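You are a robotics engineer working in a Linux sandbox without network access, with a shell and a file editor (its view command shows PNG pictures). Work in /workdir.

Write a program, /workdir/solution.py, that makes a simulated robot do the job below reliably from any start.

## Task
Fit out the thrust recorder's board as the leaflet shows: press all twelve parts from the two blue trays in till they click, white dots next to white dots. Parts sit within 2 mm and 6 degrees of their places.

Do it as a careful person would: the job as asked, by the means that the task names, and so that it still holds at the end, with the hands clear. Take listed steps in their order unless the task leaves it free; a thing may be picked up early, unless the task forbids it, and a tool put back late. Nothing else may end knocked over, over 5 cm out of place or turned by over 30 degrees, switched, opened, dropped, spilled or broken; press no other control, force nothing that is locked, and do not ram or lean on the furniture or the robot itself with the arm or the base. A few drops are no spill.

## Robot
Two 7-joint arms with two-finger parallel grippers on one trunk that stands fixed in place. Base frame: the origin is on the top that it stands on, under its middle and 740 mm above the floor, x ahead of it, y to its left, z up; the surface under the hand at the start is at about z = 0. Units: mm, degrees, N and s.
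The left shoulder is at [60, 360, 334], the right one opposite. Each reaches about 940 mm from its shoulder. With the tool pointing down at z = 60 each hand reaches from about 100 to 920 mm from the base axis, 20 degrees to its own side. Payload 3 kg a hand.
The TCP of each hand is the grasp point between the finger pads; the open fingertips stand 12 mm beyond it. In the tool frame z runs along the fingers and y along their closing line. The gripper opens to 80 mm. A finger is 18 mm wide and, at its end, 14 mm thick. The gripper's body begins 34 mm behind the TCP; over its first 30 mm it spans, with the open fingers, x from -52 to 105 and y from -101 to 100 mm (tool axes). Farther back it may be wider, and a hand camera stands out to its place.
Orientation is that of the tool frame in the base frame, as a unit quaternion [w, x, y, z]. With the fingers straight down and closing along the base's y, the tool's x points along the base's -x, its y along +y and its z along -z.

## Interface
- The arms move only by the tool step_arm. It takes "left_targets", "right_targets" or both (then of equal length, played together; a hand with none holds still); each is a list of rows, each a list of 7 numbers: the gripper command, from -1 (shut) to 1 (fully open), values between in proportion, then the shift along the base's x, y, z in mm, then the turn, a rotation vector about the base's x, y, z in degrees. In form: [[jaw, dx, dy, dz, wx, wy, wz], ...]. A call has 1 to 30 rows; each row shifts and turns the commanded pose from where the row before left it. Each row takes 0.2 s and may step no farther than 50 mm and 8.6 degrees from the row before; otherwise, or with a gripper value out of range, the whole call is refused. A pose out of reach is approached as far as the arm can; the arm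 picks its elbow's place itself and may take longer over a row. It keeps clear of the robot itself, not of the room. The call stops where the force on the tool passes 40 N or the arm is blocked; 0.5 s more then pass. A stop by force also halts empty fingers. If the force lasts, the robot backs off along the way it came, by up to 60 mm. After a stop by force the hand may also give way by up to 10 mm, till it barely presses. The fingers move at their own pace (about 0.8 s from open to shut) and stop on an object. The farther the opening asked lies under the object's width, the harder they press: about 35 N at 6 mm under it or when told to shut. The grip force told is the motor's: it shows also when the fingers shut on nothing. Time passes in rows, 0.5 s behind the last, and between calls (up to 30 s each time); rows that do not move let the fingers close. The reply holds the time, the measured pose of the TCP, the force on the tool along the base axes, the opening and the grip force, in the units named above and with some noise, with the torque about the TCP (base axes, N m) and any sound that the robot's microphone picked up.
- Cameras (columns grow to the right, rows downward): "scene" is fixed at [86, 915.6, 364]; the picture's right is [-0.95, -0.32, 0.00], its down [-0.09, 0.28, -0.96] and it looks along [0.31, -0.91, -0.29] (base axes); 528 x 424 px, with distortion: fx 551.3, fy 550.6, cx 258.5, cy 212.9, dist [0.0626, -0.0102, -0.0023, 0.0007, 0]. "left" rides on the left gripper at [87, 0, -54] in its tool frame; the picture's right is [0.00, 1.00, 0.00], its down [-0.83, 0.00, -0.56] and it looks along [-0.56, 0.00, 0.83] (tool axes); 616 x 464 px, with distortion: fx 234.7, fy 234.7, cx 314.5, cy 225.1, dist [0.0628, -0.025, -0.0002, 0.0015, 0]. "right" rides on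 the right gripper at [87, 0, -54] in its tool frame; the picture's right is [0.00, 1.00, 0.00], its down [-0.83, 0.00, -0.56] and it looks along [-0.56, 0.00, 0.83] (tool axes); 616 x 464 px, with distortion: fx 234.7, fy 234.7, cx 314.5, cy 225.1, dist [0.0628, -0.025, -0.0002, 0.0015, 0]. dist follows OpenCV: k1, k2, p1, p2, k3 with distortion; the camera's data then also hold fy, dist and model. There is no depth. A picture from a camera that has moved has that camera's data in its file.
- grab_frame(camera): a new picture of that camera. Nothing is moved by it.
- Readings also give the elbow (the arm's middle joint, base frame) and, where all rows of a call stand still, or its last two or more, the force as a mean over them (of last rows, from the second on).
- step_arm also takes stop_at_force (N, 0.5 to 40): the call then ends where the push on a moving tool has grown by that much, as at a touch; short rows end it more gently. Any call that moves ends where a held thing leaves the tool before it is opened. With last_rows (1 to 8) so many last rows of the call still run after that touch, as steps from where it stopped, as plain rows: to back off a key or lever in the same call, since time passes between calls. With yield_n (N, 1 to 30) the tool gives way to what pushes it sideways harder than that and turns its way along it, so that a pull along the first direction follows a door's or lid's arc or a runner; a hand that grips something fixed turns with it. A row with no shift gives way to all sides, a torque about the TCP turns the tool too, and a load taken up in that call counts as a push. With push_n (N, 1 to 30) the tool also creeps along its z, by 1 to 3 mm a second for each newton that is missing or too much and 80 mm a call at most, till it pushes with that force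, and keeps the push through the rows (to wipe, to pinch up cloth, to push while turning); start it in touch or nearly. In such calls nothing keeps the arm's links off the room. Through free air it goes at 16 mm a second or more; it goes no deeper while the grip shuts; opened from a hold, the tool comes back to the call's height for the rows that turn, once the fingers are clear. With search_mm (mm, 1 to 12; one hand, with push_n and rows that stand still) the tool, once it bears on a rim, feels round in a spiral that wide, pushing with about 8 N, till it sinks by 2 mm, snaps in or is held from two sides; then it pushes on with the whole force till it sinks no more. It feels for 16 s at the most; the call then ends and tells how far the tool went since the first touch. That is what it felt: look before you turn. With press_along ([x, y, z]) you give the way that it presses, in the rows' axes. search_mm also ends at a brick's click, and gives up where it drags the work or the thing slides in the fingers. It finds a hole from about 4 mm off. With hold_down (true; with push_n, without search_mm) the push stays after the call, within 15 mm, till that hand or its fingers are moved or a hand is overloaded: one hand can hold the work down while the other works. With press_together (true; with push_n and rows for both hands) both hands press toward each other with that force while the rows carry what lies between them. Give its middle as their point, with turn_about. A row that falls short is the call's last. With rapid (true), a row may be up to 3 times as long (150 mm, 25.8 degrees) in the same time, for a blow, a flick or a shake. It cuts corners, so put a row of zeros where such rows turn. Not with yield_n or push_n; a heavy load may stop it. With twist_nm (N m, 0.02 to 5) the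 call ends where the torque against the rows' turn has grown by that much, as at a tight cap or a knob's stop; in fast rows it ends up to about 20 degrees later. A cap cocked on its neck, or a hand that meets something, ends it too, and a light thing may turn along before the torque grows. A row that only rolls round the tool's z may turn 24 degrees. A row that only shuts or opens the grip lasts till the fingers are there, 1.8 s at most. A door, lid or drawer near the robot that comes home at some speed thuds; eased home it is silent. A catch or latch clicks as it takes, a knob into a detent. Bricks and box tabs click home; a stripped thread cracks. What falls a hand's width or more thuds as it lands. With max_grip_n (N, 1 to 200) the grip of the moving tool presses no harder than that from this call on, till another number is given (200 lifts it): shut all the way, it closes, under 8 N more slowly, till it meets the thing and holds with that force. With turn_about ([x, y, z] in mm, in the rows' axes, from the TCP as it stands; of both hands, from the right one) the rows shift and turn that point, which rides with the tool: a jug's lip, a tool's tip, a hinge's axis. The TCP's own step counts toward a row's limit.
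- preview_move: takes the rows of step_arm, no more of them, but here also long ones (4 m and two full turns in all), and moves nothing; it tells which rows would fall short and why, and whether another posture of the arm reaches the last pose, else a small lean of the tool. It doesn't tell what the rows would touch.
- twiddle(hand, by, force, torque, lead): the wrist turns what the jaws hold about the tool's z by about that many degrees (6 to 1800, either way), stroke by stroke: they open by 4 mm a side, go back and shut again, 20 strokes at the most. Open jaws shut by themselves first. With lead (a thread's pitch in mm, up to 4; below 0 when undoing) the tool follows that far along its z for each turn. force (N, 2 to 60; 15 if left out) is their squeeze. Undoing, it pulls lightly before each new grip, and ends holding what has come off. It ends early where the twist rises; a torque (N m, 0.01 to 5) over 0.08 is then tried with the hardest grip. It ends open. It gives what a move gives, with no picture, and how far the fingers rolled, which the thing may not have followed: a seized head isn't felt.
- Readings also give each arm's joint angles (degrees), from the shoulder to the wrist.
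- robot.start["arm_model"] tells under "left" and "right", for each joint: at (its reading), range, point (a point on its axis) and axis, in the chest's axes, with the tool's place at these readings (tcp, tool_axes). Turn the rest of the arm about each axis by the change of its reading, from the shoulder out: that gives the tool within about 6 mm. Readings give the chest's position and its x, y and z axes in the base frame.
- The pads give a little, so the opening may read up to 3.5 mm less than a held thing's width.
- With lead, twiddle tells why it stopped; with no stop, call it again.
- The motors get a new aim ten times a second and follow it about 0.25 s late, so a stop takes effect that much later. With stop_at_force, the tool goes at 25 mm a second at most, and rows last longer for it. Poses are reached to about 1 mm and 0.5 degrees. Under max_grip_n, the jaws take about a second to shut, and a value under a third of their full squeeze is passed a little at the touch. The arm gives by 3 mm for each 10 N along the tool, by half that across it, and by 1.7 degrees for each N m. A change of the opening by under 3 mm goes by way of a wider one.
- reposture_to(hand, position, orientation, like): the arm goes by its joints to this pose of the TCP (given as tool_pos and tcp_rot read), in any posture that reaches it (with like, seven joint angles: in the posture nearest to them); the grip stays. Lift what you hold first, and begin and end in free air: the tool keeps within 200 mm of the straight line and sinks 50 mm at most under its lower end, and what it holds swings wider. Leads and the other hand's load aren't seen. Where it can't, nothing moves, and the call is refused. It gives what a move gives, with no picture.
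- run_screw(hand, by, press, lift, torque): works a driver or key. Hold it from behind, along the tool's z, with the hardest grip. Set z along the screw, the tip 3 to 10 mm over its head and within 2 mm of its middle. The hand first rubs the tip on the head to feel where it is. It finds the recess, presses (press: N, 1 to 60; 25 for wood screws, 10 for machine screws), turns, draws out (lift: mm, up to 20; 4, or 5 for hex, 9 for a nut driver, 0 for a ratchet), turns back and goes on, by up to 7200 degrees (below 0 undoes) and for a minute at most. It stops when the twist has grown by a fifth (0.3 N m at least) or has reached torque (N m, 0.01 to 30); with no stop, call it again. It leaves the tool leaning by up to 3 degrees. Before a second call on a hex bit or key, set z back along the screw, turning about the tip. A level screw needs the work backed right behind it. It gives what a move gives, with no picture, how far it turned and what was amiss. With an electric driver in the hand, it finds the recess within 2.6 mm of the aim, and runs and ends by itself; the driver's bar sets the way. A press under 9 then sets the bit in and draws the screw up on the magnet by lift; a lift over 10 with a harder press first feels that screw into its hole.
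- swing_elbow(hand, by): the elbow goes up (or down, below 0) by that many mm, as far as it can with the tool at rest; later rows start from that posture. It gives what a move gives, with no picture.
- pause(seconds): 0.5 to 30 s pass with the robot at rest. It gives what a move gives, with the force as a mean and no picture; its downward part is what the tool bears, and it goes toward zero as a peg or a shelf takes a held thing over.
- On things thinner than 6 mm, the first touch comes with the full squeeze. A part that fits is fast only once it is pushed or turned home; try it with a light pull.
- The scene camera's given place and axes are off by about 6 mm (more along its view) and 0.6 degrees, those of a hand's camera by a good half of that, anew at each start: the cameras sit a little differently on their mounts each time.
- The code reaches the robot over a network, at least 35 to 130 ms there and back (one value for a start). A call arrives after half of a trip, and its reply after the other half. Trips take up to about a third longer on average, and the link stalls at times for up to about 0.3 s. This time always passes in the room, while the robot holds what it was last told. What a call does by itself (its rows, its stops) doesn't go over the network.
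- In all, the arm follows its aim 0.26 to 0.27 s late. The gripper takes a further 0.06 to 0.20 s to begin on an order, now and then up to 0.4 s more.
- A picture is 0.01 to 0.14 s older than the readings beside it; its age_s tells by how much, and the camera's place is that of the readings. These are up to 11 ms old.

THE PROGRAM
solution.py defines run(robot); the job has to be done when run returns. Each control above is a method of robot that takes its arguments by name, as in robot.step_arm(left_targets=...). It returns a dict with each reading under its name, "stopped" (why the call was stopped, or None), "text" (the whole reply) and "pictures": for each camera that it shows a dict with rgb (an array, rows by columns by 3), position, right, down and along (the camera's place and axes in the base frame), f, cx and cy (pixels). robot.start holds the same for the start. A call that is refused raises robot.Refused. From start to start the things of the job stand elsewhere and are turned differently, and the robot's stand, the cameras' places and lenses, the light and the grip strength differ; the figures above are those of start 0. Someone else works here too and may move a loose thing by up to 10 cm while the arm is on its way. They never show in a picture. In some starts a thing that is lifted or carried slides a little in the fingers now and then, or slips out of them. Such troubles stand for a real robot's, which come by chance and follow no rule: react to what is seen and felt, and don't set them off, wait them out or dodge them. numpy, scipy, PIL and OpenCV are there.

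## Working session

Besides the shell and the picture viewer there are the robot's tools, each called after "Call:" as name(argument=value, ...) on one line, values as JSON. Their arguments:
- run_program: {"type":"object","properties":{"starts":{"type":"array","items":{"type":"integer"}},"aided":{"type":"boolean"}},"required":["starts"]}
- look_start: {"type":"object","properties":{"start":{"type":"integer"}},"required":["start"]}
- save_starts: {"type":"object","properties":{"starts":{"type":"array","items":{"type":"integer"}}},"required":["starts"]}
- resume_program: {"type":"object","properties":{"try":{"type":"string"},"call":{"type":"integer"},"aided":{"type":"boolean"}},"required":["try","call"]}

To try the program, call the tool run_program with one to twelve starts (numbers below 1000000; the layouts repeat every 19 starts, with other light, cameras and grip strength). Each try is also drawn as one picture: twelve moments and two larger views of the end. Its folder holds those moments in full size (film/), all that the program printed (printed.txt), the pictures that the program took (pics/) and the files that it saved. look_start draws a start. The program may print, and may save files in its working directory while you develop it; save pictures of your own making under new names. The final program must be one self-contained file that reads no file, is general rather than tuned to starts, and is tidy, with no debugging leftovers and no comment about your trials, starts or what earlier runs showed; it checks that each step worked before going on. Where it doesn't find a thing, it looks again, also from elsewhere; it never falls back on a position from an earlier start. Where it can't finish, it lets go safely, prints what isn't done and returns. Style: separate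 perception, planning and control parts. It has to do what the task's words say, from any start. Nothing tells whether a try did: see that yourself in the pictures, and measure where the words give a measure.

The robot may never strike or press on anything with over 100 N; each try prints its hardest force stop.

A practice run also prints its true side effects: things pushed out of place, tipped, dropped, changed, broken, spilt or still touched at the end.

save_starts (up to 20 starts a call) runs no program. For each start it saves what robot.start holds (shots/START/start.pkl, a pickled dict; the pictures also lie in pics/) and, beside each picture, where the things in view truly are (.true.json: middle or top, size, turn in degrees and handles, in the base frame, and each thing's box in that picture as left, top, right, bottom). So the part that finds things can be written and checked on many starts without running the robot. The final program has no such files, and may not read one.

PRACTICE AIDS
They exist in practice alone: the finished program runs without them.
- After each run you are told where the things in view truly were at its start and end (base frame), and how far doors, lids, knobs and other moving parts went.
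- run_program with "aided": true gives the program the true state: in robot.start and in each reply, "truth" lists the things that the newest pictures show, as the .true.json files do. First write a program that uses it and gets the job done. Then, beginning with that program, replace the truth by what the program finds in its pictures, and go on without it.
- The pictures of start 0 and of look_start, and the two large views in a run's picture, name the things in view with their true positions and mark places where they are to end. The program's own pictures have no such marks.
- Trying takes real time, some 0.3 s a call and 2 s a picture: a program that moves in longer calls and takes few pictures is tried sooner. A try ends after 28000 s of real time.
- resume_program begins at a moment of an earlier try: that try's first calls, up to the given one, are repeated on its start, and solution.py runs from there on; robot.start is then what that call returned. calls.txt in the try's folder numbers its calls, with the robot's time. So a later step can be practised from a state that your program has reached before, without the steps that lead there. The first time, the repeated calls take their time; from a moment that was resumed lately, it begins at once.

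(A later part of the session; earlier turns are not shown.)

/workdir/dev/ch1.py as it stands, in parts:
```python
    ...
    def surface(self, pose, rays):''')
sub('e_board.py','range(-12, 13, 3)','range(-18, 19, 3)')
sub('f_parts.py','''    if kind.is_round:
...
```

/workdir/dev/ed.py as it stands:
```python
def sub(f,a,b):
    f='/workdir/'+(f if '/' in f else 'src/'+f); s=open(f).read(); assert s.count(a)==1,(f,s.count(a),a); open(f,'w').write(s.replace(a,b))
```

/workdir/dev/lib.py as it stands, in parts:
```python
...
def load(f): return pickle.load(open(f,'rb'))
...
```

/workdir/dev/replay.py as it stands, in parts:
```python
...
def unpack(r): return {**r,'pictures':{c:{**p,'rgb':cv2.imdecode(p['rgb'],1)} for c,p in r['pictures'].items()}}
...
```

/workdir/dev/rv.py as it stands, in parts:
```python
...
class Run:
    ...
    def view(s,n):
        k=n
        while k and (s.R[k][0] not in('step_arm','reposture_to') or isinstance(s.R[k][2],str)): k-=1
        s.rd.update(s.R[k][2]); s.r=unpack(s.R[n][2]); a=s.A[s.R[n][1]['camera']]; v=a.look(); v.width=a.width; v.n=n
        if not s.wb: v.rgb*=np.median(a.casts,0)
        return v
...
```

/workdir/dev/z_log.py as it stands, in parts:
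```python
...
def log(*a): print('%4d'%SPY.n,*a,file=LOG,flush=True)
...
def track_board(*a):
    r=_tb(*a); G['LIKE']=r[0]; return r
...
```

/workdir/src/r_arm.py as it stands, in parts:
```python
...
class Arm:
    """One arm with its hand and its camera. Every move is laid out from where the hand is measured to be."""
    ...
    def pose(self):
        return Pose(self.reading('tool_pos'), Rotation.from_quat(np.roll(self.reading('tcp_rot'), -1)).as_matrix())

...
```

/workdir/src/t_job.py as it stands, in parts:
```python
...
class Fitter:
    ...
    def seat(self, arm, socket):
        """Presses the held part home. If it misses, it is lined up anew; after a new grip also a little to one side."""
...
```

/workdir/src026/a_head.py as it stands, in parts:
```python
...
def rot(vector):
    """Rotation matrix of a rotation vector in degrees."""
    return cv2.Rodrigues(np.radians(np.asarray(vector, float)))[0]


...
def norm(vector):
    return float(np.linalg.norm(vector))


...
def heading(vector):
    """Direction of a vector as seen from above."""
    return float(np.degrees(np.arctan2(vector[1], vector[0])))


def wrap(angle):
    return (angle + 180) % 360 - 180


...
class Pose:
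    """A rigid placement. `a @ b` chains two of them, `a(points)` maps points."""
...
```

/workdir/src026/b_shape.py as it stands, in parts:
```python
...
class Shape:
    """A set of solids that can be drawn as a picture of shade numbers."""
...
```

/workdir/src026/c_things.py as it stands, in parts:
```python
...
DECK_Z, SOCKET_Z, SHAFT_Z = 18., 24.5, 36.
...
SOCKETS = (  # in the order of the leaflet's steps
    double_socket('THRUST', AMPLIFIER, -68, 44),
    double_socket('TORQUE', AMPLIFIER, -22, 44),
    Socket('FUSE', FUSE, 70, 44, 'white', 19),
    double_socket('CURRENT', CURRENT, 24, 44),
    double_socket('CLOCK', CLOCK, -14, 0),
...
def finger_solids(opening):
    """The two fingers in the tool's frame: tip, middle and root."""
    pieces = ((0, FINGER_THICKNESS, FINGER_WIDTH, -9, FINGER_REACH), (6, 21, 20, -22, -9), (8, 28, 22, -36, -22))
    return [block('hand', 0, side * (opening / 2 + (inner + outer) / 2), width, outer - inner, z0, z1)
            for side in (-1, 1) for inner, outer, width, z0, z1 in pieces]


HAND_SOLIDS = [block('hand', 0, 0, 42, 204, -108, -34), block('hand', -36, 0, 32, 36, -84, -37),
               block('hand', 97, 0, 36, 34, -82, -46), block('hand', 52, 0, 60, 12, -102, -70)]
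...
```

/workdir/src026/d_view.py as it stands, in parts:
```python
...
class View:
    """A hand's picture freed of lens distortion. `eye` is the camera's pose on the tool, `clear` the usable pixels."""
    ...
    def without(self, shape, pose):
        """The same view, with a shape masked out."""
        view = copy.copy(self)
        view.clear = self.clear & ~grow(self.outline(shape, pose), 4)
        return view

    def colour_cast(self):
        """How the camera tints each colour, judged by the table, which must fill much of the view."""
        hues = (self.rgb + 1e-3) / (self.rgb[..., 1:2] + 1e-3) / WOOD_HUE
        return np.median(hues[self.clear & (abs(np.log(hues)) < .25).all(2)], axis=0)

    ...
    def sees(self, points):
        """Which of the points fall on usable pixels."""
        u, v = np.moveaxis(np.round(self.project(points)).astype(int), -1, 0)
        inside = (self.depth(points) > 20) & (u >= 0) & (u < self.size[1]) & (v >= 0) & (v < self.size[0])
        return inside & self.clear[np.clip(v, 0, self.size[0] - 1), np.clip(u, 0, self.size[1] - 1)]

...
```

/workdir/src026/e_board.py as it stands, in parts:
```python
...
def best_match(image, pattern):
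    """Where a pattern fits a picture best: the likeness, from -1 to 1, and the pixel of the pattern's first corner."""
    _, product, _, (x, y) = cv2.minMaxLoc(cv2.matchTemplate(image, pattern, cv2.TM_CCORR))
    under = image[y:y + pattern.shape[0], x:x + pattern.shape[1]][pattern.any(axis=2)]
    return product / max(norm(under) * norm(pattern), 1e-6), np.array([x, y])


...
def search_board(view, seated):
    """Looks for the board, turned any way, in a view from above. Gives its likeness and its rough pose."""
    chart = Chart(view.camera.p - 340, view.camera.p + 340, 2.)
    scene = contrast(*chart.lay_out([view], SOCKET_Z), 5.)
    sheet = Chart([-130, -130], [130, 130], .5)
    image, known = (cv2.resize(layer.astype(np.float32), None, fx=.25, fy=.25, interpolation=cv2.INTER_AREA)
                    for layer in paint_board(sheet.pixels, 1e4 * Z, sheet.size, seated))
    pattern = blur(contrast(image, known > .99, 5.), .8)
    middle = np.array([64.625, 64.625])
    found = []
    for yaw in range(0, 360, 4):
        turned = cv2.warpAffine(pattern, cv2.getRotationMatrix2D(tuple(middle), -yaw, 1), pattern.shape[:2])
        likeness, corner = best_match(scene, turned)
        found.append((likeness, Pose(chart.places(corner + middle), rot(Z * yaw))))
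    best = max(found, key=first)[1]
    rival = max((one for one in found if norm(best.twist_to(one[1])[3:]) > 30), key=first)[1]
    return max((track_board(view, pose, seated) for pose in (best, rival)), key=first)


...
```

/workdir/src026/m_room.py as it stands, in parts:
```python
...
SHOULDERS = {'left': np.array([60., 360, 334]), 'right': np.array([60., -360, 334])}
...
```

```bash
cd /workdir/dev; export OMP_NUM_THREADS=1; cat > mk_bs.py <<'EOF'
"""dataset of first overhead views with true board"""
from replay import *
import re
out=[]
for d in sorted(glob.glob('/workdir/runs/*/rec.pkl')):
    d=os.path.dirname(d); R=[]
    with open(d+'/rec.pkl','rb') as f:
        try:
            for _ in range(32): R.append(pickle.load(f))
        except EOFError: pass
    st=unpack(R[0][2]); rd=dict(st)
    if 'arm_model' not in st: continue
    class Rb:
        start=st
        def grab_frame(q,camera): return q.r
    rb=Rb(); A={h:Arm(rb,h,rd,collections.Counter()) for h in SHOULDERS}
    L=[l for l in open(d+'/log.txt') if ' calibrate ' in l]
    board=None
    if L:
        l=L[0]; a=[np.array(x.split(),float) for x in re.findall(r'\[([^\]]*)\]',l)]
        if len(a)>2: board=(a[2],float(l.split(']')[-1].split()[0]))
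    if d.endswith('026_start151'): board=(np.array([394,240,0.]),-106)
    V=[]
    for n,(name,k,r) in enumerate(R):
        if n==0 or isinstance(r,str): continue
        if name in('step_arm','reposture_to'): rd.update(r)
        if name=='grab_frame':
            h=k['camera']
            if A[h].pose.p[2]<230: break
            pic=r['pictures'][h]
            V.append(dict(hand=h,pic=pic,tool=(A[h].pose.p,A[h].pose.R),eye=(A[h].eye.p,A[h].eye.R),width=A[h].width))
    if board is not None and V: out.append((os.path.basename(d),board,V))
pickle.dump(out,open('bs.pkl','wb')); print(len(out),sum(len(o[2]) for o in out))
EOF
python3 mk_bs.py; cat ../src/c_things.py | sed -n 1,174p
```

```text
92 190


# A part's frame: z up from the tips of its pins, x along its length, and its white dot toward -x, -y.
# The board's frame: z up from the table, x and y to the right and up as in the leaflet's picture from above.

PIN_LENGTH, BUZZER_DOT = 5., np.array([-3.37, -3.13, 0])
DECK_Z, SOCKET_Z, SHAFT_Z = 18., 24.5, 36.
MOST_TURN = 6.  # of a part in its socket
BOARD_SIZE = np.array([216., 146.])
TRAY_SIZE, TRAY_FLOOR_Z, TRAY_RIM_Z, TRAY_RIM_WIDTH = 220., 4., 14., 4.
FINGER_REACH, FINGER_WIDTH, FINGER_THICKNESS, FULL_OPENING = 12., 18., 14., 80.


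class Kind:
    """A kind of part. `body` is the box that the fingers hold, `key` the turn after which it fits again."""

    def __init__(self, name, colour, solids, body, key=360, is_round=False, seat_z=SOCKET_Z - PIN_LENGTH):
        self.name, self.colour, self.shape = name, colour, Shape(solids)
        length, width, z0, z1 = body
        self.body = np.array([[-length / 2, -width / 2, z0], [length / 2, width / 2, z1]])
        self.key, self.is_round, self.seat_z = key, is_round, seat_z
        self.height = self.shape.bounds[1, 2]
        self.height_in_the_middle = max(solid.high[2] for solid in solids if solid.low[0] < 8 and solid.high[0] > -8)
        self.radius = norm(np.ptp(self.shape.bounds, axis=0)) / 2
        self.is_flat = z1 - z0 < 3
        self.pins = [(solid.low + solid.high) / 2 for solid in solids if solid.faces[0][2][0] == 'pin']

    def spins(self):
        """The turns about its own axis after which the part looks and fits the same."""
        return [rot(Z * turn) for turn in range(0, 360, self.key)]

    def turn_between(self, one, two):
        return min(norm(rotvec(one.R @ spin @ two.R.T)) for spin in self.spins())

    def turn_of_outline(self, one, two):
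        """As turn_between, but a round part's turn about its own axis doesn't count."""
        return angle_between(one.R[:, 2], two.R[:, 2]) if self.is_round else self.turn_between(one, two)


def pins(count, pitch, rows):
    return [block('pin', (k - (count - 1) / 2) * pitch, y, .7, .7, 0, PIN_LENGTH, plain=True)
            for k in range(count) for y in rows]


def dotted(solid, x, y, rise=0.):
    return solid.mark('dot', circle(x, y, solid.high[2] + rise, 1.75), Z)


def module(name, colour, length, width, pin_count, fittings):
    rows = (2.5 - width / 2, width / 2 - 2.5)
    solids = pins(pin_count, 2.54, rows)
    solids += [block('black', 0, y, length - 5, 2.5, PIN_LENGTH, 7.5, plain=True) for y in rows]
    solids += [dotted(block(colour, 0, 0, length - .1, width - .1, 7.5, 9.1), 2.4 - length / 2, 2.3 - width / 2)]
    solids += [block(material, x, 0, a, b, 9.1, 9.1 + rise) for material, x, a, b, rise in fittings]
    return Kind(name, colour, solids, (length, width, 7.5, 9.1))


def buzzer_body():
    return dotted(drum('black', 0, 0, 6.8, 5.3, 14.9), *BUZZER_DOT[:2], .45).mark('metal', circle(0, 0, 15, 1.2), Z)


def plug_body():
    body = dotted(block('green', 0, 0, 20.8, 11.6, 5, 19.8), -8.1, -3.6)
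    for x in (np.arange(4) - 1.5) * 5.1:
        body.mark('green', circle(x, 1.4, 19.8, 1.9), Z)
        body.mark('hole', rectangle([x, -5.8, 10.9], 1.55 * X, 2.15 * Z), -Y)
    return body


AMPLIFIER = module('amplifier', 'green', 30, 20, 9, [('black', 0, 10, 5.1, 1.6), ('tan', 10, 3.1, 6, 1.5)])
CURRENT = module('current module', 'red', 26, 18, 8, [('black', 2, 10.4, 8.2, 3.5), ('metal', 10, 3, 8, 1.8)])
CLOCK = module('clock module', 'purple', 24, 22, 7, [('metal', 2, 13.1, 11.9, 3.4)])
DISPLAY = module('display', 'teal', 42, 26, 14, [('glass', 1.6, 33.5, 15.7, 2.3)])
PROCESSOR = module('processor', 'blue', 44, 19, 15,
                   [('metal', -17.8, 8, 7.6, 3.8), ('black', 2.9, 7, 7, 1.2), ('white', 12.9, 4, 5, 2)])
RELAY = Kind('relay', 'orange', pins(3, 6.2, (-5.4, 5.4)) + [dotted(block('orange', 0, 0, 18.8, 15.4, 5.5, 20.4), -6.4, -4.9)],
             (19, 15.5, 5.5, 20.5))
BUZZER = Kind('buzzer', 'black', pins(2, 6.2, (0,)) + [buzzer_body()], (14, 14, 5, 15), is_round=True)
PLUG = Kind('terminal plug', 'green', pins(4, 5.1, (0,)) + [plug_body()], (21, 12, 5, 20))
FUSE = Kind('fuse', 'yellow', [block('metal', x, 0, 4.7, .8, 0, 5.5, plain=True) for x in (-4.7, 4.7)]
            + [block('yellow', 0, 0, 18.3, 3.6, 5.5, 15.3), block('yellow', 0, 0, 19, 5, 15.3, 17.2)],
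            (19, 5, 5.5, 17.2), key=180)
KNOB = Kind('knob', 'metal', [drum('ribs', 0, 0, 8.5, 0, 12.6), drum('cap', 0, 0, 8.1, 12.6, 14.6)],
            (17, 17, 0, 14.6), key=15, is_round=True, seat_z=26.)
KINDS = (AMPLIFIER, CURRENT, FUSE, CLOCK, PROCESSOR, RELAY, BUZZER, DISPLAY, PLUG, KNOB)


class Socket:
    """A place on the board: `shape` is what stands there, `seat` the pose of the part once it is home."""

    def __init__(self, label, kind, x, y, material=None, length=0., rows=(0,), dot=None):
        self.label, self.kind, self.seat = label, kind, Pose([x, y, kind.seat_z])
        if material is None:
            solids = [block('metal', x, y, 12, 12, DECK_Z, SOCKET_Z), drum('metal', x, y, 3, SOCKET_Z, 34.5, 12)]
        else:
            solids = [block(material, x, y + row, length, 4.85, DECK_Z, SOCKET_Z).mark(
                'gold', rectangle([x, y + row, SOCKET_Z], (length / 2 - 2.4) * X, Y), Z) for row in rows]
        if dot:
            solids.append(Solid('white', [(circle(x - dot[0], y - dot[1], DECK_Z, 1.75), Z, 'mark')]))
        self.shape = Shape(solids)
        self.fitted = Shape([solid for solid in solids if solid.high[2] <= SOCKET_Z]
                            + [solid.shifted(self.seat.p) for solid in kind.shape.solids if solid.high[2] > 5.6])


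def double_socket(label, kind, x, y):
    length, width = np.ceil(2 * kind.body[1, :2])
    return Socket(label, kind, x, y, 'black', length - 1.6, (2.5 - width / 2, width / 2 - 2.5),
                  (length / 2 + 3, width / 2 + 1))


SOCKETS = (  # in the order of the leaflet's steps
    double_socket('THRUST', AMPLIFIER, -68, 44),
    double_socket('TORQUE', AMPLIFIER, -22, 44),
    Socket('FUSE', FUSE, 70, 44, 'white', 19),
    double_socket('CURRENT', CURRENT, 24, 44),
    double_socket('CLOCK', CLOCK, -14, 0),
    double_socket('CPU', PROCESSOR, -66, 0),
    double_socket('RELAY', RELAY, 30, 0),
    Socket('BUZZER', BUZZER, -6, -44, 'black', 11.4, dot=(8, 7)),
    double_socket('DISPLAY', DISPLAY, -60, -44),
    Socket('MOTOR', PLUG, 74, 0, 'green', 20.4, dot=(13.5, 7)),
    Socket('POWER', PLUG, 74, -44, 'green', 20.4, dot=(13.5, 7)),
    Socket('MENU', KNOB, 33, -44),
)
DECK = Shape([block('deck', 0, 0, 208, 138, 16.4, DECK_Z)])
BOARD_BASE = Shape([block('metal', 0, 0, *BOARD_SIZE, 0, DECK_Z)])
TRAY = Shape([block('tray', 0, 0, TRAY_SIZE, TRAY_SIZE, 0, TRAY_FLOOR_Z)]
             + [block('tray', *(axis * sign * (TRAY_SIZE - TRAY_RIM_WIDTH) / 2),
                      *(TRAY_SIZE - axis * (TRAY_SIZE - TRAY_RIM_WIDTH)), TRAY_FLOOR_Z, TRAY_RIM_Z)
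                for axis in np.eye(2) for sign in (1, -1)])
TRAY_STANDS = (Shape([block('tray', 60 * sign, 42 * sign, 24, 9, TRAY_FLOOR_Z, 11.5) for sign in (1, -1)]),
               Shape([block('tray', 60 * sign, -42 * sign, 9, 24, TRAY_FLOOR_Z, 11.5) for sign in (1, -1)]))
LEAFLET_WIDTH, LEAFLET_DEPTH, LEAFLET_LEAN = 420., 193., Pose(R=rot(Y * 31))
LEAFLET = Shape([block('white', 90, 0, 180, LEAFLET_WIDTH, 0, 310)])


def finger_solids(opening):
    """The two fingers in the tool's frame: tip, middle and root."""
    pieces = ((0, FINGER_THICKNESS, FINGER_WIDTH, -9, FINGER_REACH), (6, 21, 20, -22, -9), (8, 28, 22, -36, -22))
    return [block('hand', 0, side * (opening / 2 + (inner + outer) / 2), width, outer - inner, z0, z1)
            for side in (-1, 1) for inner, outer, width, z0, z1 in pieces]


HAND_SOLIDS = [block('hand', 0, 0, 42, 204, -108, -34), block('hand', -36, 0, 32, 36, -84, -37),
               block('hand', 97, 0, 36, 34, -82, -46), block('hand', 52, 0, 60, 12, -102, -70)]
WRIST_SOLIDS = [block('hand', 0, 0, 100, 100, -270, -108)]


class Paint:
    """How a material looks: its usual colour, how much shading changes it, and how much white glare it may add."""

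    def __init__(self, colour, shading=.25, glare=.05, tint=.07):
        self.colour = np.array(colour, np.float32)
        spread = shading ** 2 * np.outer(colour, colour) + glare ** 2 + np.diag((tint * self.colour) ** 2 + .015 ** 2)
        self.root = np.linalg.cholesky(np.linalg.inv(spread)).astype(np.float32)

    def likelihood(self, image):
        return np.exp(-.5 * (((image - self.colour) @ self.root) ** 2).sum(-1)) * np.prod(np.diag(self.root)) / 15.75


WOOD_HUE = np.float32([1.32, 1, .65])
PAINTS = {
    'white': Paint((.9, .88, .85), .2, .02, .05), 'dot': Paint((.9, .88, .85), .25, .02, .05),
    'metal': Paint((.74, .71, .7), .1, .24, .04),
    'cap': Paint((.71, .68, .64), .05, .22, .03), 'ribs': Paint((.33, .28, .23), .3, .05, .2),
    'black': Paint((.22, .21, .2), .05, .08, .07), 'glass': Paint((.16, .16, .17), .05, .12, .03),
    'pin': Paint((.5, .42, .28), .35, .07, .15), 'hole': Paint((.18, .27, .18), .4, .04, .12),
    'gold': Paint((.36, .33, .24), .33, .07, .2), 'tan': Paint((.64, .53, .35), .19, .04, .04),
    'green': Paint((.29, .54, .33), .2, .08, .05), 'red': Paint((.62, .27, .25), .2, .15, .03),
    'blue': Paint((.26, .34, .59), .17, .08, .03), 'purple': Paint((.39, .29, .49), .15, .09, .05),
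    'teal': Paint((.27, .5, .49), .23, .13, .03), 'orange': Paint((.84, .44, .24), .24, .1, .03),
    'yellow': Paint((.86, .72, .23), .25, .13, .03), 'deck': Paint((.47, .32, .22), .2, .06, .04),
    'tray': Paint((.52, .64, .73), .2, .07, .02), 'wood': Paint((.62, .47, .31), .2, .05, .02),
}
```

```bash
cd /workdir/dev; export OMP_NUM_THREADS=1; cat > t_bs.py <<'EOF'
from lib import *
D=load('bs.pkl')
def mkviews(V):
    out=[]; casts={}
    for d in V:
        pic={**d['pic'],'rgb':cv2.imdecode(d['pic']['rgb'],1)}
        v=View(pic,d['hand'],Pose(*d['tool']),Pose(*d['eye']))
        casts.setdefault(d['hand'],[]).append(v.colour_cast()); v.rgb/=np.median(casts[d['hand']],axis=0)
        out.append(v.without(Shape(finger_solids(d['width'])+HAND_SOLIDS[:1]),v.tool))
    return out
def is_true(pose,b): return norm(pose.p[:2]-b[0][:2])<25 and abs(wrap(heading(pose.R[:,0])-b[1]))<8
def share(view,board):
    g=board(np.array([[x,y,DECK_Z] for x in np.linspace(-95,95,12) for y in np.linspace(-60,60,8)]))
    return view.sees(g).mean()
if __name__=='__main__':
    part=int(sys.argv[1]); step=int(sys.argv[2])
    for name,b,V in D[part::step]:
        s=name[4:]+': '
        for v in mkviews(V):
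            t0=time.time(); l,p=search_board(v,()); tb=Pose(b[0],rot(Z*b[1]))
            s+=f"{'T' if is_true(p,b) else 'F'} {l:.2f} (sh {share(v,p):.2f} true sh {share(v,tb):.2f} l {track_board(v,tb,())[0]:.2f}) | "
        print(s,f'{time.time()-t0:.1f}s',flush=True)
EOF
(python3 t_bs.py 0 2 > o0.txt & python3 t_bs.py 1 2 > o1.txt; wait); cat o0.txt o1.txt | grep "F " ; cat o0.txt o1.txt | wc -l; head -3 o0.txt
```

```text
start5: F 0.14 (sh 0.81 true sh 1.00 l 0.40) | T 0.39 (sh 1.00 true sh 1.00 l 0.38) |  3.8s
start47: F 0.44 (sh 1.00 true sh 1.00 l 0.45) | F 0.43 (sh 1.00 true sh 1.00 l 0.09) |  3.4s
start62: F 0.16 (sh 1.00 true sh 1.00 l 0.41) | T 0.38 (sh 1.00 true sh 1.00 l 0.39) |  3.7s
start139: F 0.50 (sh 1.00 true sh 1.00 l 0.10) | F 0.50 (sh 1.00 true sh 1.00 l 0.10) |  3.3s
start138: F 0.17 (sh 0.61 true sh 1.00 l 0.35) | T 0.40 (sh 1.00 true sh 1.00 l 0.40) |  4.1s
start46: T 0.34 (sh 1.00 true sh 1.00 l 0.37) | T 0.33 (sh 1.00 true sh 1.00 l 0.32) | T 0.38 (sh 1.00 true sh 1.00 l 0.38) | F 0.21 (sh 0.65 true sh 1.00 l 0.36) |  3.2s
start56: T 0.43 (sh 1.00 true sh 1.00 l 0.43) | F 0.19 (sh 0.84 true sh 0.85 l 0.37) |  3.6s
start75: F 0.22 (sh 0.94 true sh 1.00 l 0.40) | F 0.27 (sh 0.29 true sh 0.91 l 0.38) | F 0.37 (sh 0.27 true sh 0.26 l 0.22) | T 0.40 (sh 1.00 true sh 1.00 l 0.39) |  4.6s
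start151: F 0.24 (sh 0.97 true sh 1.00 l 0.38) | F 0.27 (sh 0.30 true sh 0.88 l 0.37) | F 0.40 (sh 0.23 true sh 0.27 l 0.25) | T 0.33 (sh 1.00 true sh 1.00 l 0.33) |  4.1s
92
start0: T 0.35 (sh 1.00 true sh 1.00 l 0.35) | T 0.40 (sh 1.00 true sh 1.00 l 0.41) |  3.7s
start1: T 0.54 (sh 1.00 true sh 1.00 l 0.55) | T 0.34 (sh 1.00 true sh 1.00 l 0.33) |  3.4s
start3: T 0.43 (sh 1.00 true sh 1.00 l 0.45) | T 0.35 (sh 1.00 true sh 1.00 l 0.37) |  3.5s
```

```bash
cd /workdir/dev; export OMP_NUM_THREADS=1; cat ed.py; python3 - <<'EOF'
from ed import sub
sub('e_board.py','''    _, product, _, (x, y) = cv2.minMaxLoc(cv2.matchTemplate(image, pattern, cv2.TM_CCORR))
    under = image[y:y + pattern.shape[0], x:x + pattern.shape[1]][pattern.any(axis=2)]
    return product / max(norm(under) * norm(pattern), 1e-6), np.array([x, y])
''','''    energy = cv2.matchTemplate((image ** 2).sum(2), pattern.any(axis=2).astype(np.float32), cv2.TM_CCORR)
    scale = norm(pattern) * np.sqrt(np.maximum(energy, .1 * norm(pattern) ** 2)) + 1e-6
    _, likeness, _, corner = cv2.minMaxLoc(cv2.matchTemplate(image, pattern, cv2.TM_CCORR) / scale)
    return likeness, np.array(corner)
''')
sub('e_board.py','''    return max((track_board(view, pose, seated) for pose in (best, rival)), key=first)
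''','''    tracked, seats = [track_board(view, pose, seated) for pose in (best, rival)], [socket.seat.p for socket in SOCKETS]
    return max(((likeness * np.sqrt(view.sees(pose(seats)).mean()), pose) for likeness, pose in tracked), key=first)
''')
EOF
(python3 t_bs.py 0 2 > o0.txt & python3 t_bs.py 1 2 > o1.txt; wait); cat o0.txt o1.txt | grep "F " ; cat o0.txt o1.txt | wc -l; head -3 o0.txt;  cat o0.txt o1.txt | grep -o "T 0\.[0-9]*" | sort | uniq -c | head
```

```text
def sub(f,a,b):
    f='/workdir/'+(f if '/' in f else 'src/'+f); s=open(f).read(); assert s.count(a)==1,(f,s.count(a),a); open(f,'w').write(s.replace(a,b))
start5: F 0.17 (sh 0.32 true sh 1.00 l 0.40) | T 0.39 (sh 1.00 true sh 1.00 l 0.38) |  4.7s
start47: F 0.44 (sh 1.00 true sh 1.00 l 0.45) | F 0.43 (sh 1.00 true sh 1.00 l 0.12) |  4.5s
start62: F 0.16 (sh 1.00 true sh 1.00 l 0.41) | T 0.38 (sh 1.00 true sh 1.00 l 0.39) |  4.4s
start139: F 0.50 (sh 1.00 true sh 1.00 l 0.10) | F 0.50 (sh 1.00 true sh 1.00 l 0.10) |  4.5s
start138: F 0.14 (sh 0.61 true sh 1.00 l 0.35) | T 0.40 (sh 1.00 true sh 1.00 l 0.40) |  4.1s
start46: T 0.34 (sh 1.00 true sh 1.00 l 0.37) | T 0.33 (sh 1.00 true sh 1.00 l 0.32) | T 0.38 (sh 1.00 true sh 1.00 l 0.38) | F 0.15 (sh 0.65 true sh 1.00 l 0.36) |  4.2s
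start56: T 0.43 (sh 1.00 true sh 1.00 l 0.43) | F 0.16 (sh 0.53 true sh 0.85 l 0.37) |  5.0s
start75: F 0.22 (sh 0.94 true sh 1.00 l 0.40) | F 0.20 (sh 0.43 true sh 0.91 l 0.38) | F 0.18 (sh 0.44 true sh 0.26 l 0.32) | T 0.40 (sh 1.00 true sh 1.00 l 0.39) |  4.6s
start151: F 0.24 (sh 0.97 true sh 1.00 l 0.38) | F 0.16 (sh 0.30 true sh 0.88 l 0.37) | F 0.16 (sh 0.23 true sh 0.27 l 0.25) | T 0.33 (sh 1.00 true sh 1.00 l 0.33) |  4.2s
92
start0: T 0.35 (sh 1.00 true sh 1.00 l 0.35) | T 0.40 (sh 1.00 true sh 1.00 l 0.41) |  4.1s
start1: T 0.54 (sh 1.00 true sh 1.00 l 0.55) | T 0.34 (sh 1.00 true sh 1.00 l 0.33) |  4.5s
start3: T 0.43 (sh 1.00 true sh 1.00 l 0.45) | T 0.35 (sh 1.00 true sh 1.00 l 0.37) |  4.3s
      1 T 0.26
      1 T 0.27
      3 T 0.30
      1 T 0.31
      3 T 0.32
      9 T 0.33
     12 T 0.34
     12 T 0.35
      9 T 0.36
     13 T 0.37
```

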